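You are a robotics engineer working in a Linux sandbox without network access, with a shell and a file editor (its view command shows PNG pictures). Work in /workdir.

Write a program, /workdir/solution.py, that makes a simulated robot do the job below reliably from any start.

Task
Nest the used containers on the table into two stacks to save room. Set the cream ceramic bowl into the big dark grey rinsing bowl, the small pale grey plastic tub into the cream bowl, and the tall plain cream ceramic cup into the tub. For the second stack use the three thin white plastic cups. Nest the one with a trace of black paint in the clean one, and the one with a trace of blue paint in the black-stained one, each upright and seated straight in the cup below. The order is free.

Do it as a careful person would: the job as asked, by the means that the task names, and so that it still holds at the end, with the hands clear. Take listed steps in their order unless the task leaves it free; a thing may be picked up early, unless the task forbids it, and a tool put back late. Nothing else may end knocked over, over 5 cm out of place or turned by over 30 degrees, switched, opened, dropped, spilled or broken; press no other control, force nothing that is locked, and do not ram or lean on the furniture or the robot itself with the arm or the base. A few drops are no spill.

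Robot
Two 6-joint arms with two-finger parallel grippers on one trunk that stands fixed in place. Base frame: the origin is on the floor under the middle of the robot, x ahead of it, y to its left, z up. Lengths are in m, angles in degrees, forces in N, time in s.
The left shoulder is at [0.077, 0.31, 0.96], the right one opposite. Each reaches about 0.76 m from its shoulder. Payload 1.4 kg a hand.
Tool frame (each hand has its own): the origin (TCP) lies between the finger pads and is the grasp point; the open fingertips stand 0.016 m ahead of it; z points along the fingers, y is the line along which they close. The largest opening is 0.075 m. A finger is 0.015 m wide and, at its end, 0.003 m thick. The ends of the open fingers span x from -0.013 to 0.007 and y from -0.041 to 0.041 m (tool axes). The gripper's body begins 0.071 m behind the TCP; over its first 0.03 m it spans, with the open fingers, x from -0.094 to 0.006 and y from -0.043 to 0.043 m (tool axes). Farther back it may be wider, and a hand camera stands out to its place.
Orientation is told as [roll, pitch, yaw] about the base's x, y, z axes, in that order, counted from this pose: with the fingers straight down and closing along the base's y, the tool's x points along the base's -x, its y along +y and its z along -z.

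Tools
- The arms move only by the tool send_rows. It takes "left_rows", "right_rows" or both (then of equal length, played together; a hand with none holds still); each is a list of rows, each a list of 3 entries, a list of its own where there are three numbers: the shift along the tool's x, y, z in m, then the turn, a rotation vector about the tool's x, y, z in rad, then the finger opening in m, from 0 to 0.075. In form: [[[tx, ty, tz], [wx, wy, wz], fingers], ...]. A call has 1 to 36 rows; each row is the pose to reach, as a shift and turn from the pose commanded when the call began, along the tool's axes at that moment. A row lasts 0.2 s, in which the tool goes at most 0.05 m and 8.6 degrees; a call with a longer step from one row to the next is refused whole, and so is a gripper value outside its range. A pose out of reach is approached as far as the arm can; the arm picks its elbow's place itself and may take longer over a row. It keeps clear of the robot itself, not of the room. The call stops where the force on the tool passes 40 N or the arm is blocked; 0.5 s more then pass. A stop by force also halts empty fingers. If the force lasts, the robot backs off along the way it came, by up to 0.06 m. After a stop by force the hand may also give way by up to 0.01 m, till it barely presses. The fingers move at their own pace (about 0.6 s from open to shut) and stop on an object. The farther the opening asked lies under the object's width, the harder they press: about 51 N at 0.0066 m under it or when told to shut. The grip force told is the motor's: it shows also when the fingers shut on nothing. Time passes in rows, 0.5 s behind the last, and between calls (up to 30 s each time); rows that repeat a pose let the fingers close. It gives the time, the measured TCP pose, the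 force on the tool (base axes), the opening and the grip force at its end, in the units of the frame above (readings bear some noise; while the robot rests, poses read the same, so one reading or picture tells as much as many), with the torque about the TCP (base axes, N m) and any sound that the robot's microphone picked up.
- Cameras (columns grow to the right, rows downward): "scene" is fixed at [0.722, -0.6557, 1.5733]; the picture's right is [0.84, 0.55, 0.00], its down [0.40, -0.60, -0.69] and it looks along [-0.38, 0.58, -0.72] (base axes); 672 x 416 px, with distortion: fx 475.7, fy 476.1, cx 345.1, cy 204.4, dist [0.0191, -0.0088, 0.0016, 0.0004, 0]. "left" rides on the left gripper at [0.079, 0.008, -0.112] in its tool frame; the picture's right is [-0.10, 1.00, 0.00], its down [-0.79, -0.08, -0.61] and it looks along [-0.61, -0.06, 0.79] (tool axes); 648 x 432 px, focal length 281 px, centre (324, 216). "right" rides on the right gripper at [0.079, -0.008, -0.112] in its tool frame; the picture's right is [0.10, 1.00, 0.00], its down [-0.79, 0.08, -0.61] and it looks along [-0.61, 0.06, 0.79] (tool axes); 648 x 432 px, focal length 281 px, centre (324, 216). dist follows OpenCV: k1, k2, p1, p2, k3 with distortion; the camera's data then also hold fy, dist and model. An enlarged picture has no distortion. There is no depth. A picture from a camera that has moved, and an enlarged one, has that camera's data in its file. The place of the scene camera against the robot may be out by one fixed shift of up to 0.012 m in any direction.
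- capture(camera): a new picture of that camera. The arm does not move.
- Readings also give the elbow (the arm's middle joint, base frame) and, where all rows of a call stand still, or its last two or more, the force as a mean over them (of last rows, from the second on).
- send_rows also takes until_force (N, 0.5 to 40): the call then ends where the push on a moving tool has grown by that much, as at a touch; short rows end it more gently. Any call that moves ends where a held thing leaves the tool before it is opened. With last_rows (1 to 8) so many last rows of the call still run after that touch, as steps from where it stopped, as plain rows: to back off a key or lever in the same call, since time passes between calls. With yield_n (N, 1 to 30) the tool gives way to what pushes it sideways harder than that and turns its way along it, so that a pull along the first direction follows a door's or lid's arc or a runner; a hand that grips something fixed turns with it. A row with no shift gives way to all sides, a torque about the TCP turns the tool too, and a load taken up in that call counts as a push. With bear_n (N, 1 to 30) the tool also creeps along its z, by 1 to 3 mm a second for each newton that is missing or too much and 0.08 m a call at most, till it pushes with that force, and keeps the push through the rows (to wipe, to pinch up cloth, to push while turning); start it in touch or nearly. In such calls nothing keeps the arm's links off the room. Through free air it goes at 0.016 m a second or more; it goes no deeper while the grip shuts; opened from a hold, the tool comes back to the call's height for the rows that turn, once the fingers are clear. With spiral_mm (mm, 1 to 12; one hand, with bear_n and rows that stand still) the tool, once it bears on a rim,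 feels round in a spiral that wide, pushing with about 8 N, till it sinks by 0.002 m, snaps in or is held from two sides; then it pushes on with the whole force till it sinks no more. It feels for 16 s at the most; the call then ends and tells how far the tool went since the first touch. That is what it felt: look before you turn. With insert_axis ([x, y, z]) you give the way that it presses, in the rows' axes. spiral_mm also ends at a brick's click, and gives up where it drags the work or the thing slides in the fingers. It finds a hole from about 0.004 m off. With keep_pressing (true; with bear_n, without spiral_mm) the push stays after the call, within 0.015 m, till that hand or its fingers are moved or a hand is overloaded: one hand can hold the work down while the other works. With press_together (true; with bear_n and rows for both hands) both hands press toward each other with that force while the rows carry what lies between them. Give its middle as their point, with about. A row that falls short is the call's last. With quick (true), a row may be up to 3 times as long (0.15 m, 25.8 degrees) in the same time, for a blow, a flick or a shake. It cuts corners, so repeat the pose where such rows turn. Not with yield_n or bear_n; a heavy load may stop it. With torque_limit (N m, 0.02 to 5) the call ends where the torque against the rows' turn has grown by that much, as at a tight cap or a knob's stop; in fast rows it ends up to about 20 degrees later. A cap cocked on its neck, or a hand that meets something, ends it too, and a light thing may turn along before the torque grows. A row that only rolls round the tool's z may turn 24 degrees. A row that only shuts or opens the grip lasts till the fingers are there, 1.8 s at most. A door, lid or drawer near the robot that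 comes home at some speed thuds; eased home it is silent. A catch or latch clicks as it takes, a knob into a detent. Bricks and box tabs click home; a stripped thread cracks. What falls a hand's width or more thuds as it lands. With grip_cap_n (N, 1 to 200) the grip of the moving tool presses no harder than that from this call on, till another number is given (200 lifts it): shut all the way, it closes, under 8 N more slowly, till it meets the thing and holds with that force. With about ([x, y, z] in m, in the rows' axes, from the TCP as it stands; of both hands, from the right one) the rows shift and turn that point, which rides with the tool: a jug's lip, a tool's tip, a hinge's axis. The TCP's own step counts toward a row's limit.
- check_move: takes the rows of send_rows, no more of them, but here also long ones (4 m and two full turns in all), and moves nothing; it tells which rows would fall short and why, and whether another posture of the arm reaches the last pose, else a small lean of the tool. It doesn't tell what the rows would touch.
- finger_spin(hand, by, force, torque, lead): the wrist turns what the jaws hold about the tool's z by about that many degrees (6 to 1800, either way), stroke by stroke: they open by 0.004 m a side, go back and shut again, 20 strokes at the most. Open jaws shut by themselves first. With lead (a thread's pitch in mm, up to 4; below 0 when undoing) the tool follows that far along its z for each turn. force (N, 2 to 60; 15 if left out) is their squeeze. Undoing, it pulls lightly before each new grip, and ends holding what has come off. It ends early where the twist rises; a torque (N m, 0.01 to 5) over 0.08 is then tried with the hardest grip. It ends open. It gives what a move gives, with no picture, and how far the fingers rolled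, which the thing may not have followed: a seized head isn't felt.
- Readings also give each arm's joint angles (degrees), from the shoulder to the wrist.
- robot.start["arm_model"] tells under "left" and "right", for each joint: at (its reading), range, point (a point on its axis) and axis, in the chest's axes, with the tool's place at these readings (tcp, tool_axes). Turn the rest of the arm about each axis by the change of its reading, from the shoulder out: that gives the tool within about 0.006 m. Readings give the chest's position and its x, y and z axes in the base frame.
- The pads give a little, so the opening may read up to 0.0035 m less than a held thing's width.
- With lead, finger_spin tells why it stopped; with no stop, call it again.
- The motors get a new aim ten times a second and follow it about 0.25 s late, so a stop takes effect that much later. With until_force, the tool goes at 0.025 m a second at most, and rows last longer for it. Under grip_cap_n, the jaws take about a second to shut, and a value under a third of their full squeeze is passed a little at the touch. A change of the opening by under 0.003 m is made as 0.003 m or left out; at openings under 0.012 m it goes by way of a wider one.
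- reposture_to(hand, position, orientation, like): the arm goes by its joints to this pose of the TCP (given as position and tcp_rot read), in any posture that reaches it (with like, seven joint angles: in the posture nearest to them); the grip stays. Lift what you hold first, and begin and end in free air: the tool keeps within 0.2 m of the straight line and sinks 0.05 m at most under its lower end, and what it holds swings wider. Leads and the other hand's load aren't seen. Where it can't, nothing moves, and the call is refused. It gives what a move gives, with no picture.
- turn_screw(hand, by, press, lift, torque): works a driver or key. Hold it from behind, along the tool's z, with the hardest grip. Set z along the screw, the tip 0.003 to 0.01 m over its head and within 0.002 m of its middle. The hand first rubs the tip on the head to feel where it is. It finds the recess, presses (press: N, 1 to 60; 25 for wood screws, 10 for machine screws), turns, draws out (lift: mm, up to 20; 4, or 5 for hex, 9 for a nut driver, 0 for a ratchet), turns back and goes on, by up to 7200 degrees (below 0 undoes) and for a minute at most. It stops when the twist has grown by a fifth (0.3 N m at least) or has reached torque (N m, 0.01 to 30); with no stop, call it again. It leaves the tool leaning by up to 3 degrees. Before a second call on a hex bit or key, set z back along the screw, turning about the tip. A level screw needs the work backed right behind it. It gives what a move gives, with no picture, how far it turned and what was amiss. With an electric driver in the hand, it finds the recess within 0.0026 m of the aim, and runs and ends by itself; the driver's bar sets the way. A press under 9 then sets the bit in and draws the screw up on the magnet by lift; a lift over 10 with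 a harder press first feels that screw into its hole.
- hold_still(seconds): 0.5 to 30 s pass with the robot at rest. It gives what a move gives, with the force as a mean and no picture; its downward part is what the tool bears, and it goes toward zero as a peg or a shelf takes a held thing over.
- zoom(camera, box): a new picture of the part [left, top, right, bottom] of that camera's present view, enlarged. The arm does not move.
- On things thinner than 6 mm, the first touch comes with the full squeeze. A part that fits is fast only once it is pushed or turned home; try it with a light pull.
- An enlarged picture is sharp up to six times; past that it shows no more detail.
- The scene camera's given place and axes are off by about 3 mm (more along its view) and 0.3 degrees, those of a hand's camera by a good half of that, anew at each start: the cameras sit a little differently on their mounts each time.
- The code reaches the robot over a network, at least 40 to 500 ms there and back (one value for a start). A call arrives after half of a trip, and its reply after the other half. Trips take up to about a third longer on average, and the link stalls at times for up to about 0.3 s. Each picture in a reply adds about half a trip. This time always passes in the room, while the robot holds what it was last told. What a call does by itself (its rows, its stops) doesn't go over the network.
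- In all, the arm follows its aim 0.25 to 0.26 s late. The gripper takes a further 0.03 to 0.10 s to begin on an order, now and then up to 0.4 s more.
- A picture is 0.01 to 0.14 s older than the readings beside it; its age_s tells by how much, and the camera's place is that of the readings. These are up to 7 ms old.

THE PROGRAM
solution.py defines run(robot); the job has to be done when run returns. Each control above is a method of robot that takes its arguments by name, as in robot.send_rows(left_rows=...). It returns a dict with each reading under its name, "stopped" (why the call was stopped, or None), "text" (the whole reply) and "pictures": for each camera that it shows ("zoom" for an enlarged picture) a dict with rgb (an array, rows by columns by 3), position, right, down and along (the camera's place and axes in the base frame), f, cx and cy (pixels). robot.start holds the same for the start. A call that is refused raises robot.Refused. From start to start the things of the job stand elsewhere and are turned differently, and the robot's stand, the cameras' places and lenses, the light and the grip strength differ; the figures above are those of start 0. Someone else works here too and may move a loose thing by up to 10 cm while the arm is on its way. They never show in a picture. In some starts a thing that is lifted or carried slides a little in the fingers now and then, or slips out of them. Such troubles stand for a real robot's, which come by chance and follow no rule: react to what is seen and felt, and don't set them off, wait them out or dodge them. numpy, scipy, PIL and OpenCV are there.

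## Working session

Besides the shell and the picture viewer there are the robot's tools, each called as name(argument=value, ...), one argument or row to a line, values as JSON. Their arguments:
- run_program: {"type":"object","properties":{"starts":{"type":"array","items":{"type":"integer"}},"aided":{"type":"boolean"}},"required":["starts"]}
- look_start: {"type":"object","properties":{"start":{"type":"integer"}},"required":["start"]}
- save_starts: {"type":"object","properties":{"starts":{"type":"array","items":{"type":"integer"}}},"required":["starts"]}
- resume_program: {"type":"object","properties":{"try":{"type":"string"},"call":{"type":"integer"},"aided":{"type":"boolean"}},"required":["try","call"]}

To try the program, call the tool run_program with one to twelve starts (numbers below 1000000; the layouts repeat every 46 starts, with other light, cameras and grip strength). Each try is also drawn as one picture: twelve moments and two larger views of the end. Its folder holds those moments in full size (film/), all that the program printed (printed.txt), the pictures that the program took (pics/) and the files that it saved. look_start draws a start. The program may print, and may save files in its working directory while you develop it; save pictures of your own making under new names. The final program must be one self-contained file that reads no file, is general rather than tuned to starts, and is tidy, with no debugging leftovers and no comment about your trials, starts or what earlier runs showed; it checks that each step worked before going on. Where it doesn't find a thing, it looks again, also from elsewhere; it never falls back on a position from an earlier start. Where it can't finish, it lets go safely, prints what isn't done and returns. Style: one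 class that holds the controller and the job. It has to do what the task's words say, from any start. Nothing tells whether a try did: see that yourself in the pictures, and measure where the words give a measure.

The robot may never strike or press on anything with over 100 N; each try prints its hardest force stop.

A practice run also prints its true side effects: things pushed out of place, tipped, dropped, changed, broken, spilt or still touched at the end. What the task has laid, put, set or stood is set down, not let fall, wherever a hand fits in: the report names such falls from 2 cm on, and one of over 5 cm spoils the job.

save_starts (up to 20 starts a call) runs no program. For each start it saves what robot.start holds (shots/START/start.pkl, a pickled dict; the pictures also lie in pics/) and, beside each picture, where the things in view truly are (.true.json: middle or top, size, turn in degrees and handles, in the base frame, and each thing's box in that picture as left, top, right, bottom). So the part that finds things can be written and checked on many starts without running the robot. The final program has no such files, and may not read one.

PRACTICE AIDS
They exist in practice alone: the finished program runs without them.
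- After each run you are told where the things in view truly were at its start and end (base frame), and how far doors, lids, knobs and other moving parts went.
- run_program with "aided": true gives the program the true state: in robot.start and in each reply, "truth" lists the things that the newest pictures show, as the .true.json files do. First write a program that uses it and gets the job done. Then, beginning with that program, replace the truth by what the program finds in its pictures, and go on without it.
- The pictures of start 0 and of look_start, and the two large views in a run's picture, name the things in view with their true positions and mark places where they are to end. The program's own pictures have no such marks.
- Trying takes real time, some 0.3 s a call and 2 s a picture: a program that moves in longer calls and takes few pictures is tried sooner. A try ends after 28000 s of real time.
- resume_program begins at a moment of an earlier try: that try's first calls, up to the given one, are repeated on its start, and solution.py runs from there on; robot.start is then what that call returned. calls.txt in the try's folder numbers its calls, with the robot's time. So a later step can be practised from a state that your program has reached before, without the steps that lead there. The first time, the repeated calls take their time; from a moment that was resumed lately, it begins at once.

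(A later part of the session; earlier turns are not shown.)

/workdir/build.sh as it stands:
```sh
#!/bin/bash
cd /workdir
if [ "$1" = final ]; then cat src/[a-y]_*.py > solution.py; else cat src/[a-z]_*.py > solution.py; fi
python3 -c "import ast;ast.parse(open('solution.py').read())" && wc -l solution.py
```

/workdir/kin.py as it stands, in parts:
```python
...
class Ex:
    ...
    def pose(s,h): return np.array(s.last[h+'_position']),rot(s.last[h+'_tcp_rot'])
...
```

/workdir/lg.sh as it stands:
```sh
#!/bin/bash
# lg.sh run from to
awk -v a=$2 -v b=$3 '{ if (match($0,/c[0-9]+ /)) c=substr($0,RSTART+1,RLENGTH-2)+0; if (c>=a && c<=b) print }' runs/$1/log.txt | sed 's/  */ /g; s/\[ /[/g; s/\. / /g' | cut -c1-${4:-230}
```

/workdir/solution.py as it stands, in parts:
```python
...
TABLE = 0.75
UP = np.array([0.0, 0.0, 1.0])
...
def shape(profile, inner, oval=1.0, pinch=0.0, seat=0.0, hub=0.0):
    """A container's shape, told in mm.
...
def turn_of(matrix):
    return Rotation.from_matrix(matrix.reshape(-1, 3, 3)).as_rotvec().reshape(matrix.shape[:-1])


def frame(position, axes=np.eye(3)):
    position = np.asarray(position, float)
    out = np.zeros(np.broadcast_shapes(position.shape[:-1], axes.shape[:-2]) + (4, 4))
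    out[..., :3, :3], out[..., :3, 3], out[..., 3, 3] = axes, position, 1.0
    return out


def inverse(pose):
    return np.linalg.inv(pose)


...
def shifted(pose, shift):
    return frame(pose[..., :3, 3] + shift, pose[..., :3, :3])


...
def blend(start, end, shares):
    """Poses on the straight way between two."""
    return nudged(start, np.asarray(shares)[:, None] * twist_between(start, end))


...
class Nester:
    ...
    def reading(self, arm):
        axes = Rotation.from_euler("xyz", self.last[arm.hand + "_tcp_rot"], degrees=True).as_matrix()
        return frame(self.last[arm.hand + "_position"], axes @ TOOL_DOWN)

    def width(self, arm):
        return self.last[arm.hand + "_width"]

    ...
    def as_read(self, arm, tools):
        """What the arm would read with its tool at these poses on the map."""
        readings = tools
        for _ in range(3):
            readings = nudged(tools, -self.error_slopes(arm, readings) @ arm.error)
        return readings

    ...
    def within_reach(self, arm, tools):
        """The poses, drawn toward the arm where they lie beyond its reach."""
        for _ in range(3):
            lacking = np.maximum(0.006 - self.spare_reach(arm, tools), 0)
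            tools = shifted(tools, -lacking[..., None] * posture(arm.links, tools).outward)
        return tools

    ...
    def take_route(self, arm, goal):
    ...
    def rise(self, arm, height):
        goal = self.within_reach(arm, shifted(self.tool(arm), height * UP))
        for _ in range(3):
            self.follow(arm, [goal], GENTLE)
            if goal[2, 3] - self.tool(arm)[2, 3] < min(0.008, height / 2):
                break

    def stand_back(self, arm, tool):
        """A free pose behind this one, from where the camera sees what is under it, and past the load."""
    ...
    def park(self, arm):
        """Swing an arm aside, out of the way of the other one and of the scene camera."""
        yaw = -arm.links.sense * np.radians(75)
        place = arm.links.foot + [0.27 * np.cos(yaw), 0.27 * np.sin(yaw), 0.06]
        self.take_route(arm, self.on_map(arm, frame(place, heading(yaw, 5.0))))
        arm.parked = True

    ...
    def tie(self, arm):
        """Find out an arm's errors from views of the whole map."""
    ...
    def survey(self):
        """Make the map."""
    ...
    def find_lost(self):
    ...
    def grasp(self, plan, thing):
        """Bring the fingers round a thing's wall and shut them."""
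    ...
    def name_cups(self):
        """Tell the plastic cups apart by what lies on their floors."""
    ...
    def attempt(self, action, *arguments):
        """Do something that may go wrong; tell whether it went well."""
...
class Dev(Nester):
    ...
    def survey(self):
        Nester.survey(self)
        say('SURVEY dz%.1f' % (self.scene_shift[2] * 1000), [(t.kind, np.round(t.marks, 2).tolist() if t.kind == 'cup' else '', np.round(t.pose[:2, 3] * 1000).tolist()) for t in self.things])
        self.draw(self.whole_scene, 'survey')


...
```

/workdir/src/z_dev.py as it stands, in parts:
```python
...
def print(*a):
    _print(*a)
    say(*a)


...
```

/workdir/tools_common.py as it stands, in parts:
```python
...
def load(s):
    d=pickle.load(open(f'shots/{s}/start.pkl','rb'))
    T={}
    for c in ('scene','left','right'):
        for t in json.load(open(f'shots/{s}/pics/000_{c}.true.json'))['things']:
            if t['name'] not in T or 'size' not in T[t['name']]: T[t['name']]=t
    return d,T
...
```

```bash
cd /workdir && ./lg.sh 021_start47 28 46 220; python3 - <<'EOF'
import pickle,glob
for run in sorted(glob.glob('runs/0[12]*')):
    try: start,M=pickle.load(open(run+'/moves.pkl','rb'))
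    except Exception: continue
    for i,(c,kw,r) in enumerate(M):
        h='left' if 'left_rows' in kw else 'right'
        if r['stopped'] and 'left the tool' in r['stopped'] and kw[h+'_rows'][0][2]==0:
            p=M[i-1][2]
            print(run,c,r['stopped'][:90],'| from z %.3f to z %.3f'%(p[h+'_position'][2],r[h+'_position'][2]),'rows',len(kw[h+'_rows']),[l for l in r['text'].split('\n') if 'heard' in l])
EOF
grep -h "slipped\|regain" runs/01[1-9]*/log.txt runs/02*/log.txt | head -60
```

```text
c30 t50 l grasp:1265 sup0.62/319 d[-0.2 -0.1 -0.3] [-0.1 -0 0.2] w34.2 g0 F[-0 2 2.] 
 place bowl True 0.58/148 [-0 0.1 0.1]
c33 t54 l grasp:1269 sup0.57/257 d[-0.1 0.3 0.3] [-0 0 0.] w34.2 g0 F[-0 2 3.] 
 place bowl True 0.52/144 [-0 0 0.2]
 c33 grasp [-0.3 1.2 0.4] F [-0 2 3.]
c37 t59 l advance:1510 sup0.77/128 d[0.8 0.7 -1.7] [0.2 -0.1 -0.3] w4.5 g52 F[0 -1 -5.] | grip0.53/117 [-1 4.9 -2.4] [-0.8 1.5 -1 ] lean2.1 z0.7827 bowl@[386 283.] z0.782 t1 y177
 !! call 38 stopped in row 5 (left hand): the held thing left the tool; the commanded pose is now the measured one []
Setback: the bowl slipped out of the fingers.
 at c38 t61
c39 t61 l search_views:1155 sup0.66/352 d[1.3 0.1 0.3] [-0.4 0.2 -0.3] w0.0 g39 F[0 -0 0.] 
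 regain c39 ['bowl'] [364 323 806.] lean 0
PLAN bowl True ('left', 10, 1, (1.0, 0), 1.25)
c41 t64 l grasp:1262 sup0.62/409 d[3.1 -1.4 0.9] [-0 0.3 -0.1] w33.9 g0 F[0 -1 -0.] bowl@[352 319.] z0.750 t0 y154
 place bowl True 0.67/149 [0.5 -0.2 -1.4]
c44 t67 l grasp:1265 sup0.63/318 d[1 0.2 0.1] [0.1 -0.1 0.1] w33.9 g0 F[0 1 2.] 
 place bowl True 0.62/142 [-0.2 0.1 0.2]
runs/016_start14 50 stopped in row 5 (left hand): the held thing left the tool; the commanded pose is now the  | from z 0.826 to z 0.909 rows 5 []
runs/016_start14 148 stopped in row 5 (right hand): the held thing left the tool; the commanded pose is now the | from z 0.847 to z 0.944 rows 14 []
runs/016_start14 170 stopped in row 3 (left hand): the held thing left the tool; the commanded pose is now the  | from z 0.849 to z 0.925 rows 6 []
runs/021_start47 38 stopped in row 5 (left hand): the held thing left the tool; the commanded pose is now the  | from z 0.836 to z 0.917 rows 5 []
  regain c117 ['bowl'] [405. 355. 805.] lean 0
  regain c176 ['mug'] [709. -21. 838.] lean 1
  regain c192 ['mug'] [706. -20. 839.] lean 1
  regain c255 ['basin', 'bowl', 'tub'] [551. 117. 810.] lean 0
  regain c298 ['basin', 'bowl', 'tub'] [553. 117. 812.] lean 1
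Setback: the bowl slipped out of the fingers.
  regain c51 ['bowl'] [399. 401. 807.] lean 0
  regain c61 ['bowl'] [450. 444. 808.] lean 1
Setback: the mug slipped out of the fingers.
  regain c154 ['mug'] [693.  29. 841.] lean 0
Setback: the mug slipped out of the fingers.
  regain c177 ['mug'] [683.  -3. 841.] lean 0
  regain c72 ['tub'] [633. 223. 812.] lean 0
  regain c65 ['tub'] [452. 229. 809.] lean 0
  regain c201 ['clean cup'] [ 487. -133.  805.] lean 0
  regain c27 ['mug'] [ 643. -153.  837.] lean 1
  regain c42 ['bowl'] [554. 357. 805.] lean 0
  regain c78 ['tub'] [548. 158. 810.] lean 0
  regain c28 ['mug'] [ 642. -154.  838.] lean 0
Setback: the bowl slipped out of the fingers.
  regain c39 ['bowl'] [364. 323. 806.] lean 0
  regain c91 ['tub'] [557.  91. 810.] lean 0
```

```bash
cd /workdir && cat > exp_drop.py <<'EOF'


class Drop(Dev):
    def sync(self):
        for arm in self.arms:
            self.park(arm)
        self.robot.capture(camera='scene')

    def run(self):
        self.survey()
        if self.lost:
            self.find_lost()
        self.name_cups()
        rng = np.random.default_rng(int(abs(self.last['right_position'][0]) * 1e4))
        for name in ['black cup', 'blue cup', 'clean cup', 'mug', 'tub'] * 2:
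            thing = next((t for t in self.things if t.name == name), None)
            if thing is None:
                continue
            try:
                plan = self.plan(thing, None)
                arm = plan.arm
                if not arm.tied:
                    self.tie(arm)
                    plan = self.plan(thing, None)
                self.grasp(plan, thing)
                self.rise(arm, 0.035)
                h = rng.uniform(0.03, 0.08)
                tool = self.tool(arm)
                way = self.within_reach(arm, blend(tool, shifted(tool, h * UP), np.linspace(0.2, 1, 5)))
                rows = [[s[:3, 3].tolist(), turn_of(s[:3, :3]).tolist(), 0.0 if k < 3 else self.width(arm) + 0.006] for k, s in enumerate(inverse(self.reading(arm)) @ self.as_read(arm, way))]
                self.last = self.robot.send_rows(**{arm.hand + '_rows': rows})
                arm.load, arm.opening = None, 0.04
                self.last = self.robot.hold_still(seconds=1.5)
                self.take_route(arm, self.stand_back(arm, self.tool(arm)))
                self.robot.capture(camera=arm.hand)
                self.robot.capture(camera='scene')
                t = self.robot.truth[name][1]
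                print('DROP', name, 'from %.0f' % (1000 * (h + 0.035)), 'tilt', t['tilt'], 'moved', np.round(1000 * (t['centre'][:2] - arm.origin[:2, 3])), 'z', t['centre'][2], 'c', self.robot.calls)
                if t['tilt'] > 10:
                    self.things.remove(thing)
                else:
                    thing.pose = frame([*t['centre'][:2], TABLE + thing.shape.height])
                    thing.pose[:2, 3] += arm.origin[:2, 3] - self.first[name] if False else 0
                    self.things.remove(thing); self.lost.append([thing]); self.find_lost(); thing.name = name
            except Setback as trouble:
                print('setback', trouble)
                for arm in self.arms:
                    self.attempt(self.recover, arm)
                    if arm.load: self.attempt(self.put_down, arm)


Dev = Drop
EOF
./build.sh && cat exp_drop.py >> solution.py
```

```text
1728 solution.py
```

run_program(
  starts=[4,11,18],
  aided=true,
)

```text
start 4: the program ran to its end; ended at 266 s after 207 calls; force stops 0; side effects: shard tub was dropped, not set down; shard tub was let fall 6 cm into its place; picture: runs/022_start4/film.png
truly, at the start (base frame, m): blank bowl middle [0.329, 0.244, 0.778], turned -79.0 degrees; grey rinsing bowl middle [0.378, -0.013, 0.782], turned 14.0 degrees; shard tub middle [0.53, 0.2, 0.78], turned -90.0 degrees; blank cup middle [0.671, -0.253, 0.795], turned -132.0 degrees; black paint cup middle [0.368, -0.18, 0.778], turned 48.0 degrees; mixing cup middle [0.506, -0.191, 0.778], turned -51.0 degrees; blue paint cup middle [0.477, -0.352, 0.778], turned 45.0 degrees; kitchen scale tare button middle [0.618, 0.169, 0.769], slid to -0.0 (shut 0.0, open 0.002); wooden stirring stick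 middle [0.65, 0.11, 0.754], turned 0.0 degrees
truly, at the end (base frame, m): blank bowl middle [0.329, 0.244, 0.778], turned -79.0 degrees; grey rinsing bowl middle [0.416, 0.043, 0.782], turned 15.0 degrees; shard tub middle [0.525, 0.181, 0.78], turned -99.0 degrees; blank cup middle [0.76, -0.218, 0.791], turned -73.0 degrees; black paint cup middle [0.364, -0.186, 0.778], turned 49.0 degrees; mixing cup middle [0.53, -0.178, 0.778], turned -53.0 degrees; blue paint cup middle [0.489, -0.369, 0.778], turned 35.0 degrees; kitchen scale tare button middle [0.618, 0.169, 0.769], slid to -0.0 (shut 0.0, open 0.002); wooden stirring stick middle [0.65, 0.11, 0.754], turned 0.0 degrees; kitchen scale middle [0.7, 0.23, 0.759], turned -86.0 degrees; rubber stamp middle [0.62, 0.48, 0.789], turned -90.0 degrees; blank tile middle [0.4, -0.65, 0.754], turned -90.0 degrees; order ticket middle [0.74, 0.48, 0.751], its own corners [[0.675, 0.522, 0.75], [0.68, 0.432, 0.75], [0.805, 0.438, 0.75], [0.8, 0.528, 0.75]], 100% lying open; blank tile middle [0.4, -0.78, 0.754], turned -90.0 degrees
truly, parts that move: kitchen scale tare button slides from 0 (shut) to 2 (open) mm: -0 at the start, -0 to -0 on the way, -0 at the end; lilac turntable turns from 0 (shut) to 360 (open) degrees: -0 at the start, -0 to -0 on the way, -0 at the end
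DROP black cup from 85 tilt 0 moved [  6. -16.] z 0.778 c 35
  regain c36 ['black cup'] [ 386. -198.  803.] lean 0
DROP blue cup from 109 tilt 0 moved [-5.  1.] z 0.778 c 55
  regain c56 ['blue cup'] [ 487. -355.  802.] lean 0
DROP clean cup from 69 tilt 0 moved [-2. 36.] z 0.778 c 77
  regain c78 ['clean cup'] [ 520. -155.  802.] lean 0
DROP mug from 66 tilt 88 moved [84. 37.] z 0.791 c 98
DROP tub from 110 tilt 0 moved [ 6. -5.] z 0.78 c 121
  regain c122 ['tub'] [549. 194. 806.] lean 0
DROP black cup from 88 tilt 0 moved [-22.  12.] z 0.778 c 142
  regain c143 ['black cup'] [ 370. -187.  804.] lean 0
DROP blue cup from 89 tilt 0 moved [  3. -14.] z 0.778 c 161
  regain c162 ['blue cup'] [ 496. -372.  801.] lean 0
DROP clean cup from 77 tilt 0 moved [ 11. -23.] z 0.778 c 184
  regain c185 ['clean cup'] [ 536. -178.  801.] lean 0
DROP tub from 90 tilt 0 moved [-24. -13.] z 0.78 c 206
  regain c207 ['tub'] [532. 181. 805.] lean 0
END [] truth [('mug', 88)]
END t266 calls 207 cpu 22

start 11: the program ran to its end; ended at 228 s after 178 calls; force stops 0; side effects: blank cup was dropped, not set down; shard tub was let fall 3 cm into its place; picture: runs/022_start11/film.png
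truly, at the start (base frame, m): blank bowl middle [0.331, 0.035, 0.778], turned -6.0 degrees; grey rinsing bowl middle [0.343, -0.203, 0.782], turned -20.0 degrees; shard tub middle [0.48, 0.0, 0.78], turned -90.0 degrees; blank cup middle [0.7, -0.367, 0.795], turned 16.0 degrees; black paint cup middle [0.247, -0.485, 0.778], turned -24.0 degrees; mixing cup middle [0.474, -0.422, 0.778], turned 43.0 degrees; blue paint cup middle [0.454, -0.563, 0.778], turned -162.0 degrees; rubber stamp middle [0.57, 0.28, 0.789], turned -90.0 degrees
truly, at the end (base frame, m): blank bowl middle [0.331, 0.035, 0.778], turned -6.0 degrees; grey rinsing bowl middle [0.343, -0.203, 0.782], turned -20.0 degrees; shard tub middle [0.47, 0.012, 0.78], turned -89.0 degrees; blank cup middle [0.686, -0.462, 0.791], turned -7.0 degrees; black paint cup middle [0.252, -0.474, 0.778], turned -34.0 degrees; mixing cup middle [0.513, -0.511, 0.778], turned 40.0 degrees; blue paint cup middle [0.431, -0.574, 0.778], turned -171.0 degrees; kitchen scale tare button middle [0.568, -0.031, 0.769], slid to -0.0 (shut 0.0, open 0.002); wooden stirring stick middle [0.6, -0.09, 0.754], turned 0.0 degrees; kitchen scale middle [0.65, 0.03, 0.759], turned -86.0 degrees; rubber stamp middle [0.57, 0.28, 0.789], turned -90.0 degrees
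truly, parts that move: kitchen scale tare button slides from 0 (shut) to 2 (open) mm: -0 at the start, -0 to -0 on the way, -0 at the end; lilac turntable turns from 0 (shut) to 360 (open) degrees: -0 at the start, -0 to -0 on the way, -0 at the end
DROP black cup from 115 tilt 0 moved [-11.  -5.] z 0.778 c 42
  regain c43 ['black cup'] [ 249. -487.  800.] lean 0
DROP blue cup from 76 tilt 0 moved [-22. -17.] z 0.778 c 63
  regain c64 ['blue cup'] [ 448. -582.  797.] lean 0
setback the clean cup is no longer where it was
  at c70 t88
DROP mug from 82 tilt 88 moved [-18. -97.] z 0.791 c 91
DROP tub from 89 tilt 0 moved [-0. -4.] z 0.78 c 110
  regain c117 ['clean cup'] [ 518. -508.  805.] lean 0
  regain c118 ['tub'] [490.  -0. 810.] lean 0
DROP black cup from 83 tilt 0 moved [ 4. 13.] z 0.778 c 136
  regain c137 ['black cup'] [ 261. -476.  801.] lean 0
DROP blue cup from 106 tilt 0 moved [-13.   4.] z 0.778 c 156
  regain c157 ['blue cup'] [ 442. -575.  800.] lean 0
DROP tub from 69 tilt 0 moved [-20.  12.] z 0.78 c 177
  regain c178 ['tub'] [475.  15. 809.] lean 0
END [] truth [('mug', 88)]
END t227 calls 178 cpu 21

start 18: the program ran to its end; ended at 314 s after 214 calls; force stops 0; side effects: shard tub was dropped, not set down; shard tub was let fall 6 cm into its place; picture: runs/022_start18/film.png
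truly, at the start (base frame, m): blank bowl middle [0.421, 0.235, 0.778], turned -89.0 degrees; grey rinsing bowl middle [0.456, -0.008, 0.782], turned 73.0 degrees; shard tub middle [0.58, 0.2, 0.78], turned -90.0 degrees; blank cup middle [0.7, -0.24, 0.795], turned -18.0 degrees; black paint cup middle [0.396, -0.286, 0.778], turned -78.0 degrees; mixing cup middle [0.535, -0.191, 0.778], turned 178.0 degrees; blue paint cup middle [0.552, -0.325, 0.778], turned 102.0 degrees
truly, at the end (base frame, m): blank bowl middle [0.421, 0.235, 0.778], turned -89.0 degrees; grey rinsing bowl middle [0.456, -0.008, 0.782], turned 73.0 degrees; shard tub middle [0.589, 0.198, 0.78], turned -85.0 degrees; blank cup middle [0.749, -0.162, 0.791], turned -35.0 degrees; black paint cup middle [0.432, -0.291, 0.778], turned -73.0 degrees; mixing cup middle [0.547, -0.197, 0.778], turned 173.0 degrees; blue paint cup middle [0.553, -0.33, 0.778], turned 101.0 degrees; kitchen scale tare button middle [0.668, 0.169, 0.769], slid to -0.0 (shut 0.0, open 0.002); wooden stirring stick middle [0.7, 0.11, 0.754], turned 0.0 degrees; kitchen scale middle [0.75, 0.23, 0.759], turned -86.0 degrees; blank tile middle [0.45, -0.65, 0.754], turned -90.0 degrees; order ticket middle [0.79, 0.48, 0.751], its own corners [[0.725, 0.522, 0.75], [0.73, 0.432, 0.75], [0.855, 0.438, 0.75], [0.85, 0.528, 0.75]], 100% lying open
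truly, parts that move: lilac turntable turns from 0 (shut) to 360 (open) degrees: -0 at the start, -0 to -0 on the way, -0 at the end; kitchen scale tare button slides from 0 (shut) to 2 (open) mm: -0 at the start, -0 to -0 on the way, -0 at the end
DROP black cup from 75 tilt 0 moved [19. -8.] z 0.778 c 39
  regain c40 ['black cup'] [ 414. -285.  806.] lean 0
DROP blue cup from 92 tilt 0 moved [  6. -11.] z 0.778 c 62
  regain c63 ['blue cup'] [ 561. -325.  802.] lean 0
DROP clean cup from 80 tilt 0 moved [ 21. -39.] z 0.778 c 83
  regain c84 ['clean cup'] [ 553. -217.  807.] lean 0
DROP mug from 91 tilt 88 moved [50. 73.] z 0.791 c 105
DROP tub from 92 tilt 0 moved [ 14. -14.] z 0.78 c 128
  regain c129 ['tub'] [589. 198. 808.] lean 0
DROP black cup from 79 tilt 0 moved [19. -5.] z 0.778 c 151
  regain c152 ['black cup'] [ 437. -284.  800.] lean 0
DROP blue cup from 107 tilt 0 moved [-4. -6.] z 0.778 c 170
  regain c171 ['blue cup'] [ 555. -323.  805.] lean 0
DROP clean cup from 68 tilt 0 moved [-9. 19.] z 0.778 c 192
  regain c193 ['clean cup'] [ 552. -188.  801.] lean 0
DROP tub from 89 tilt 0 moved [ 0. -0.] z 0.78 c 213
  regain c214 ['tub'] [589. 209. 808.] lean 0
END [] truth [('mug', 88)]
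END t313 calls 214 cpu 22
```

```bash
cd /workdir && ./build.sh && wc -l src/*.py && cat src/a_base.py src/b_vision.py
```

```text
1728 solution.py
  144 src/a_base.py
  335 src/b_vision.py
  187 src/c_arm.py
  215 src/d_head.py
  296 src/e_see.py
  409 src/f_job.py
  142 src/z_dev.py
 1728 total
"""Nest the containers on the table into two stacks.

Every container is a known shape of revolution.  Its outline is fitted to the edges in the pictures: the
scene camera gives a map of the table, the hand cameras tie each arm to that map and show how a thing
sits in the fingers.  A container is carried by a pinch on its wall, just under the rim.
"""
from collections import Counter
from itertools import product

import cv2
import numpy as np
from scipy.linalg import block_diag
from scipy.ndimage import maximum_filter
from scipy.spatial.transform import Rotation

TABLE = 0.75
UP = np.array([0.0, 0.0, 1.0])
TOOL_DOWN = np.diag([-1.0, 1.0, -1.0])
HANDS = ("left", "right")
WORK_AREA = ((0.12, 0.98), (-0.8, 0.8))


class Record:
    """Named values; two records are equal only if they are the same one."""

    def __init__(self, **values):
        self.__dict__.update(values)


def shape(profile, inner, oval=1.0, pinch=0.0, seat=0.0, hub=0.0):
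    """A container's shape, told in mm.

    profile is the outside as (radius, height) from the rim to the foot, inner the radius inside the rim,
    pinch how far the fingers reach down the wall, and seat how far the foot stands above that of its host.
    hub is the height, on its axis, of the point on which a guest has to be centred to stand upright.
    """
    wall = np.array(profile) / 1000.0
    height = wall[0, 1]
    wall[:, 1] -= height
    return Record(wall=wall, radius=wall[0, 0], height=height, inner=inner / 1000.0, oval=oval,
                  pinch=pinch / 1000.0, seat=seat / 1000.0, hub=hub / 1000.0)


SHAPES = {
    "basin": shape([(107.8, 63), (93.5, 60), (70, 0)], 91.5, oval=0.785),
    "bowl": shape([(70, 55), (68, 44), (63.5, 31), (55.5, 19), (45, 10), (33, 4), (28, 0)], 67.2,
                  pinch=24, seat=12, hub=70),
    "tub": shape([(49.8, 59.5), (43.4, 2), (41.6, 0)], 48.2, pinch=22, seat=15, hub=20),
    "mug": shape([(42, 88.5), (40.3, 14), (38.8, 6), (35, 0)], 36.7, pinch=22, seat=4),
    "cup": shape([(33.9, 54.7), (27.5, 1), (26.5, 0)], 32.7, pinch=18, seat=31, hub=40),
}


# ---------------------------------------------------------------------------------------------- geometry

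def unit(v):
    return v / np.maximum(np.linalg.norm(v, axis=-1, keepdims=True), 1e-12)


def turn(vector):
    return Rotation.from_rotvec(np.reshape(vector, (-1, 3))).as_matrix().reshape(np.shape(vector) + (3,))


def turn_of(matrix):
    return Rotation.from_matrix(matrix.reshape(-1, 3, 3)).as_rotvec().reshape(matrix.shape[:-1])


def frame(position, axes=np.eye(3)):
    position = np.asarray(position, float)
    out = np.zeros(np.broadcast_shapes(position.shape[:-1], axes.shape[:-2]) + (4, 4))
    out[..., :3, :3], out[..., :3, 3], out[..., 3, 3] = axes, position, 1.0
    return out


def inverse(pose):
    return np.linalg.inv(pose)


def apply(pose, points):
    """Points after one rigid move, or after each of many."""
    shift = pose[:3, 3] if pose.ndim == 2 else pose[..., None, :3, 3]
    return points @ np.swapaxes(pose[..., :3, :3], -1, -2) + shift


def motion(twist, pivot):
    """The rigid move that turns by twist[3:] about the pivot and then shifts by twist[:3]."""
    axes = turn(twist[..., 3:])
    return frame(pivot + twist[..., :3] - axes @ pivot, axes)


def nudged(pose, twist):
    """A pose turned on the spot and shifted, both in the base's axes."""
    return frame(pose[..., :3, 3] + twist[..., :3], turn(twist[..., 3:]) @ pose[..., :3, :3])


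def shifted(pose, shift):
    return frame(pose[..., :3, 3] + shift, pose[..., :3, :3])


def twist_between(start, end):
    """The twist by which start is nudged into end."""
    return np.concatenate([end[..., :3, 3] - start[..., :3, 3],
                           turn_of(end[..., :3, :3] @ np.swapaxes(start[..., :3, :3], -1, -2))], -1)


def box_points(x, y, z):
    return np.stack(np.meshgrid(x, y, z), -1).reshape(-1, 3)


def lean_of(pose):
    """Degrees by which a container's axis is off the vertical."""
    return np.degrees(np.arccos(np.clip(pose[2, 2], -1, 1)))


def body(kind, pose):
    """A container; the pose has its origin in the middle of the rim and its z along the axis."""
    return Record(kind=kind, shape=SHAPES[kind], pose=pose, name=kind, host=None, marks=np.zeros(3))


def apart(one, other):
    return np.linalg.norm(one.pose[:2, 3] - other.pose[:2, 3])


def ring(form, radius, z, count=72):
    angle = np.linspace(0, 2 * np.pi, count, endpoint=False)
    return np.stack([radius * np.cos(angle), radius * form.oval * np.sin(angle), np.full(count, z)], -1)


def radial(thing, points):
    """Distance from the axis (an oval is made round) and height over the rim of points."""
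    local = apply(inverse(thing.pose), points)
    return np.hypot(local[..., 0], local[..., 1] / thing.shape.oval), local[..., 2]


def wall_radius(form, z):
    return np.interp(z, form.wall[::-1, 1], form.wall[::-1, 0])


def foot_of(thing):
    return apply(thing.pose, -UP * thing.shape.height)


def moved(things, move):
    return [body(thing.kind, move @ thing.pose) for thing in things]


# ------------------------------------------------------------------------------------------------ vision

BINS = 12
FEWEST_MARKS = 14


def make_view(picture):
    """A picture with its camera, made ready for looking for edges."""
    rgb = picture["rgb"].astype(np.float32)
    axes, _, back = np.linalg.svd(np.column_stack([picture[k] for k in ("right", "down", "along")]))
    smooth = cv2.GaussianBlur(rgb, (0, 0), 0.9)
    gx = cv2.Sobel(smooth, cv2.CV_32F, 1, 0, scale=1 / 8)
    gy = cv2.Sobel(smooth, cv2.CV_32F, 0, 1, scale=1 / 8)
    grain = float(np.percentile(np.sqrt((gx ** 2 + gy ** 2).mean(2)), 35))
    return Record(rgb=rgb, smooth=smooth, gx=gx, gy=gy, faint=max(0.6, 2.0 * grain),
                  pose=frame(picture["position"], axes @ back), dist=picture.get("dist"),
                  focal=np.array([picture["f"], picture.get("fy", picture["f"])]),
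                  centre=np.array([picture["cx"], picture["cy"]]) - 0.5,
                  size=np.array(rgb.shape[1::-1]), clear=np.ones(rgb.shape[:2], np.uint8), fields={})


def project(view, points):
    local = (points - view.pose[:3, 3]) @ view.pose[:3, :3]
    xy = local[..., :2] / np.maximum(local[..., 2:], 1e-3)
    if view.dist is not None:
        k1, k2, p1, p2, k3 = view.dist
        x, y = xy[..., 0], xy[..., 1]
        r2 = np.minimum(x * x + y * y, 1.5)
        gain = 1 + r2 * (k1 + r2 * (k2 + r2 * k3))
        xy = np.stack([x * gain + 2 * p1 * x * y + p2 * (r2 + 2 * x * x),
                       y * gain + p1 * (r2 + 2 * y * y) + 2 * p2 * x * y], -1)
    return xy * view.focal + view.centre


def in_sight(view, pixels):
    """Which pixels lie in the picture and aren't covered by the robot."""
    at = np.rint(np.clip(pixels, -1, view.size)).astype(int)
    inside = np.all((at >= 2) & (at < view.size - 2), -1)
    at = np.clip(at, 0, view.size - 1)
    return inside & (view.clear[at[..., 1], at[..., 0]] > 0)


def sample(image, pixels):
    flat = pixels.reshape(len(pixels), -1, 2).astype(np.float32)
    values = cv2.remap(image, flat, None, cv2.INTER_LINEAR, borderMode=cv2.BORDER_REPLICATE)
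    return values.reshape(pixels.shape[:-1] + image.shape[2:])


def hidden_by(thing, eye, points):
    """Which points lie behind the wall or the floor of a container."""
    form = thing.shape
    to_local = inverse(thing.pose)
    start, ends = apply(to_local, eye), apply(to_local, points)
    rays = ends - start
    rise = np.where(np.abs(rays[:, 2]) < 1e-6, 1e-6, rays[:, 2])
    share = np.sort(np.clip((np.array([0.0, -form.height])[:, None] - start[2]) / rise, 0, 1), 0)
    steps = share[0] + np.linspace(0, 1, 14)[:, None] * (share[1] - share[0])
    way = start + steps[..., None] * rays
    off = np.hypot(way[..., 0], way[..., 1] / form.oval) - wall_radius(form, way[..., 2])
    through_wall = (off.min(0) < 0.001) & (off.max(0) > form.inner - form.radius - 0.001)
    through_floor = (off.min(0) < 0) & (np.minimum(start[2], ends[:, 2]) < -form.height)
    return (share[1] > share[0]) & (through_wall | through_floor)


def outline(thing, eye, others=(), count=64):
    """Points and tangents of the edges that a container shows to an eye, and which of them are rim."""
    form = thing.shape
    local_eye = apply(inverse(thing.pose), eye)
    rim = ring(form, form.radius, 0.0, count)
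    points, tangents, on_rim = [], [], []

    def add_ring(circle, keep):
        points.append(circle[keep])
        tangents.append((np.roll(circle, -1, 0) - np.roll(circle, 1, 0))[keep])
        on_rim.append(np.ones(len(points[-1]), bool))

    from_above = local_eye[2] > 0.08 * np.linalg.norm(local_eye)
    everywhere = np.ones(count, bool)
    if from_above:
        add_ring(ring(form, form.inner, 0.0, count), everywhere)
    if form.oval < 1:
        add_ring(rim, everywhere)
    else:
        mesh = np.concatenate([ring(form, r, z, count) for r, z in form.wall])
        ahead = unit(mesh.mean(0) - local_eye)
        across = np.linalg.svd(ahead[None])[2][1:]
        rays = mesh - local_eye
        flat = (rays @ across.T) / np.maximum(rays @ ahead, 1e-3)[:, None]
        hull = cv2.convexHull(flat.astype(np.float32) * 1000, returnPoints=False).ravel()
        add_ring(rim, everywhere if from_above else np.isin(np.arange(count), hull))
        after = np.roll(hull, -1)
        length = np.linalg.norm(flat[after] - flat[hull], axis=1)
        spacing = length.sum() / (1.3 * count)
        length[(hull < count) & (after < count)] = 0
        run = np.cumsum(length)
        marks = np.arange(spacing / 2, run[-1], spacing)
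        edge = np.searchsorted(run, marks)
        chord = mesh[after[edge]] - mesh[hull[edge]]
        points.append(mesh[after[edge]] - chord * ((run[edge] - marks) / length[edge])[:, None])
        tangents.append(chord)
        on_rim.append(np.zeros(len(marks), bool))
    points = apply(thing.pose, np.concatenate(points))
    tangents = unit(np.concatenate(tangents)) @ thing.pose[:3, :3].T
    keep = np.ones(len(points), bool)
    for other in others:
        if other is not thing:
            keep &= ~hidden_by(other, eye, points)
    return points[keep], tangents[keep], np.concatenate(on_rim)[keep]


def edge_field(view, spread):
    """For each direction, how clear an edge that runs that way lies within some pixels of each pixel."""
    if spread not in view.fields:
        xx, xy, yy = ((a * b).mean(2) for a, b in ((view.gx, view.gx), (view.gx, view.gy), (view.gy, view.gy)))
        energy = xx + yy + 1e-9
        strength = energy / (energy + view.faint ** 2) * view.clear
        kernel = cv2.getStructuringElement(cv2.MORPH_ELLIPSE, (2 * spread + 1, 2 * spread + 1))
        layers = []
        for angle in np.arange(BINS) * np.pi / BINS:
            c, s = np.float32(np.cos(angle)), np.float32(np.sin(angle))
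            share = (xx * s * s - 2 * xy * s * c + yy * c * c) / energy
            layers.append(cv2.dilate(strength * share ** 6, kernel))
        layers = np.array(layers)
        view.fields[spread] = layers - 0.6 * np.roll(layers, BINS // 2, 0)
    return view.fields[spread]


def sweep(view, points, tangents, moves, spread):
    """How well the picture shows these edges after each of the rigid moves."""
    field = edge_field(view, spread)
    scores = []
    for part in np.array_split(moves, 1 + len(moves) // 1000):
        pixels = project(view, apply(part, points))
        heading = project(view, apply(part, points + 0.001 * tangents)) - pixels
        way = np.rint(np.arctan2(heading[..., 1], heading[..., 0]) * BINS / np.pi).astype(int) % BINS
        seen = in_sight(view, pixels)
        at = np.rint(np.clip(pixels, 0, view.size - 1)).astype(int)
        total = (field[way, at[..., 1], at[..., 0]] * seen).sum(1)
        scores.append(total / np.maximum(seen.sum(1), 0.7 * len(points)))
    return np.concatenate(scores)


def edges_in_sight(view, things, others, count=64):
    parts = [outline(thing, view.pose[:3, 3], list(others) + list(things), count) for thing in things]
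    points, tangents, on_rim = (np.concatenate(column) for column in zip(*parts))
    seen = in_sight(view, project(view, points))
    return points[seen], tangents[seen], on_rim[seen]


def edge_marks(view, things, others, reach):
    """For each outline point in sight: its pixel normal and the edge strength along that normal."""
    points, tangents, on_rim = edges_in_sight(view, things, others)
    if len(points) < FEWEST_MARKS:
        return None
    pixels = project(view, points)
    along = unit(project(view, points + 0.0005 * tangents) - pixels)
    normal = along[:, ::-1] * [1, -1]
    offsets = np.arange(-reach, reach + 0.01, 0.5)
    line = pixels[:, None] + offsets[:, None] * normal[:, None]
    patch = line[:, :, None] + np.array([-2.0, 0.0, 2.0])[:, None] * along[:, None, None]
    gx, gy = sample(view.gx, patch).mean(2), sample(view.gy, patch).mean(2)
    across = ((gx * normal[:, :1, None] + gy * normal[:, 1:, None]) ** 2).mean(2)
    askew = ((gx * along[:, :1, None] + gy * along[:, 1:, None]) ** 2).mean(2)
    peak = np.ones_like(across, bool)
    peak[:, 1:-1] = (across[:, 1:-1] >= across[:, :-2]) & (across[:, 1:-1] > across[:, 2:])
    peak[:, [0, -1]] = False
    strength = across / (across + 6 * askew + view.faint ** 2) * peak * in_sight(view, line)
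    return Record(points=points, pixels=pixels, normal=normal, offsets=offsets, strength=strength, on_rim=on_rim)


def doubt_of(shift, degrees):
    """Covariance of a twist, from the spreads along and about the base's axes."""
    return np.diag(np.concatenate([np.ones(3) * shift, np.ones(3) * np.radians(degrees)]) ** 2)


def fit(view, things, others, doubt, pivot, twist, widths):
    """Move containers as one rigid group till their outlines lie on the picture's edges.

    Gives the move, its twist about the pivot with a covariance, and the support: the share of the
    outline in sight that lies on an edge.
    """
    prior = np.linalg.inv(doubt)
    for width in widths:
        move = motion(twist, pivot)
        marks = edge_marks(view, moved(things, move), others, np.ceil(2.5 * width))
        if marks is None:
            return Record(move=np.eye(4), twist=np.zeros(6), doubt=doubt, support=0.0, rim=0.0, count=0)
        lever = marks.points - pivot - twist[:3]
        nudges = [np.broadcast_to(e, lever.shape) for e in np.eye(3)] + [np.cross(e, lever) for e in np.eye(3)]
        slope = np.stack([((project(view, marks.points + 1e-4 * n) - marks.pixels) * marks.normal).sum(1) / 1e-4
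                          for n in nudges], 1)
        step = np.zeros(6)
        for _ in range(6):
            near = marks.strength * np.exp(-0.5 * ((marks.offsets - (slope @ step)[:, None]) / width) ** 2)
            total = near.sum(1)
            aim = (near * marks.offsets).sum(1) / (total + 1e-9)
            weight = total / (total + 0.3) / (3 * width ** 2)
            normal = (slope.T * weight) @ slope + prior
            step = np.linalg.solve(normal, slope.T @ (weight * aim) - prior @ twist)
        twist = twist + step
    hit = near.max(1)
    return Record(move=motion(twist, pivot), twist=twist, doubt=np.linalg.inv(normal), support=hit.mean(),
                  rim=hit[marks.on_rim].mean() if marks.on_rim.any() else 0.0, count=len(hit))


def locate(view, things, others, doubt, pivot=None):
    """Like fit, but first searches all over the range that the doubt allows."""
    pivot = things[0].pose[:3, 3] if pivot is None else pivot
    others = [other for other in others if other not in things]
    points, tangents, _ = edges_in_sight(view, things, others, 40 if len(things) < 3 else 24)
    starts, fine = [np.zeros(6)], max(1.0, view.focal[0] / 2000)
    if len(points) >= FEWEST_MARKS / 2:
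        dice = np.random.default_rng(0)
        root = np.linalg.cholesky(doubt)
        draws = dice.standard_normal((1500, 6))
        strays = project(view, apply(motion(draws[:50] @ root.T, pivot), points)) - project(view, points)
        blur, scale = np.median(np.linalg.norm(strays, axis=-1)), 1.0
        while scale == 1.0 or blur * scale > 3:
            moves = motion(draws @ root.T, pivot)
            scores = sweep(view, points, tangents, moves, int(np.clip(blur * scale / 4, 1, 12)))
            best = draws[np.argsort(0.004 * (draws ** 2).sum(1) - scores)[:30]]
            scale *= 0.45
            draws = np.concatenate([best, np.repeat(best, 30, 0) + scale * dice.standard_normal((900, 6))])
        starts = best[[0, 4, 12]] @ root.T
    fits = [fit(view, things, others, doubt, pivot, start, fine * np.array([3, 2, 1.5, 1, 1])) for start in starts]
    return max(fits, key=lambda f: f.support - 0.002 * f.twist @ np.linalg.solve(doubt, f.twist))


def standing(kind):
    return body(kind, frame(UP * (TABLE + SHAPES[kind].height)))


def stood_up(pose, form, eye):
    """A pose that was seen from an eye, slid along the line of sight till it stands upright on the table."""
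    share = (TABLE + form.height - eye[2]) / (pose[2, 3] - eye[2])
    return frame(eye + share * (pose[:3, 3] - eye), turn(UP * np.arctan2(pose[1, 0], pose[0, 0])))


def candidates(view, stack, count, area, known):
    """The likeliest level moves that bring a stack to where the view shows one like it, the best first."""
    top = stack[-1]
    form, pivot = top.shape, top.pose[:3, 3]
    oval = form.oval < 1
    step = 0.007 if oval else 0.0035
    xs, ys = (np.arange(low, high, step) for low, high in area)
    grid = box_points(xs, ys, [pivot[2]])
    pixels = project(view, grid)
    seen = np.all((pixels > 0) & (pixels < view.size), 1)
    for other in known:
        seen &= radial(other, grid)[0] > other.shape.radius
    if not seen.any():
        return []
    distance = np.median(np.linalg.norm(grid[seen] - view.pose[:3, 3], axis=1))
    spread = int(np.clip(round(0.6 * step * view.focal[0] / distance), 1, 8))
    circles = [apply(top.pose, ring(form, r, 0.0, 48)[k::2]) for k, r in enumerate((form.radius, form.inner))]
    tangents = unit(np.concatenate([np.roll(c, -1, 0) - np.roll(c, 1, 0) for c in circles]))
    yaws = np.radians(np.arange(0, 180, 15)) if oval else [0.0]
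    twists = np.array([np.c_[grid - pivot, np.tile(UP * yaw, (len(grid), 1))] for yaw in yaws])
    scores = np.zeros((len(yaws), len(grid)))
    for row, twist in zip(scores, twists):
        row[seen] = sweep(view, np.concatenate(circles), tangents, motion(twist[seen], pivot), spread)
    chart = scores.max(0).reshape(len(ys), len(xs))
    peaks = np.flatnonzero((chart == maximum_filter(chart, 7)) & (chart > 0.15))
    found = []
    for k in peaks[np.argsort(-chart.ravel()[peaks])][:3 * count]:
        move = motion(twists[scores[:, k].argmax(), k], pivot)
        result = fit(view, moved(stack, move), known, doubt_of([0.01, 0.01, 0.005], [0.3, 0.3, 15]), grid[k],
                     np.zeros(6), (1.5 * spread, spread, 1, 1))
        guess = Record(stack=stack, move=result.move @ move, support=result.support, place=grid[k] + result.twist[:3])
        if result.count and all(np.linalg.norm((guess.place - other.place)[:2]) > 0.008 for other in found):
            found.append(guess)
    return sorted(found, key=lambda guess: -guess.support)[:count]


def colours_at(view, points, blockers):
    """The picture's colours at those of the points that are in sight."""
    keep = in_sight(view, project(view, points))
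    for blocker in blockers:
        keep &= ~hidden_by(blocker, view.pose[:3, 3], points)
    return sample(view.smooth, project(view, points[keep])[None])[0] + 1.0 if keep.any() else np.zeros((0, 3))


def wall_colours(view, thing, others):
    """Colours of the inside of a container's wall, a little under the rim."""
    form = thing.shape
    gap = form.radius - form.inner + 0.002
    points = np.concatenate([ring(form, wall_radius(form, z) - gap, z, 48) for z in (-0.008, -0.014, -0.02)])
    return colours_at(view, apply(thing.pose, points), [thing, *others])


def has_its_colour(view, thing, others):
    """Whether a container is as plain, as bright and as warm in tone against the table as its kind is."""
    form = thing.shape
    around = np.concatenate([ring(form, form.radius + gap, -form.height, 48) for gap in (0.02, 0.035, 0.05)])
    table, wall = colours_at(view, apply(thing.pose, around), [thing, *others]), wall_colours(view, thing, others)
    if len(table) < 10 or len(wall) < 10:
        return False
    red, green, blue = np.median(wall, 0) / np.median(table, 0)
    warmth, mottle = np.log(red / blue), np.log(wall[:, 0] / wall[:, 2]).std()
    if thing.kind == "basin":
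        return green < 0.6
    return mottle < 0.06 and green > 0.5 and (warmth > 0.05 if thing.kind in ("bowl", "mug") else abs(warmth) < 0.08)


def looks_bare(view, spot, others):
    """Whether the table is plain and light where a container is to stand."""
    form = spot.shape
    disc = np.concatenate([ring(form, r, -form.height, 36) for r in np.arange(0.005, form.radius + 0.025, 0.005)])
    colours = colours_at(view, apply(spot.pose, disc), others)
    if len(colours) < 0.7 * len(disc):
        return False
    usual = np.median(colours, 0)
    return np.abs(colours / usual - 1).max() < 0.12 and usual[1] > 0.7 * np.percentile(view.rgb[..., 1], 90)


def floor_marks(view, cup, others):
    """The shares of a cup's floor that a view shows as plain, as black and as blue."""
    form = cup.shape
    floor = np.concatenate([ring(form, r, 0.004 - form.height, int(2000 * r)) for r in np.arange(0.004, 0.023, 0.003)])
    seen, wall = colours_at(view, apply(cup.pose, floor), [cup, *others]), wall_colours(view, cup, others)
    if len(wall) < 8:
        return np.zeros(3)
    red, green, blue = (seen / np.median(wall, 0)).T
    is_blue = (blue > 1.4 * red) & (blue > 0.25)
    return np.sum([(green > 0.6) & (blue < 1.15 * red), (green < 0.4) & ~is_blue, is_blue], 1) / len(floor)


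def paint_of(cup):
    """What lies in a cup, by all views of it so far.  Wet paint may glare like a plain floor, so stains count first."""
    plain, black, blue = cup.marks
    if max(black, blue) > 0.1:
        return "black" if black > blue else "blue"
    return "clean" if plain > 0.4 and black + blue < 0.03 else None
```

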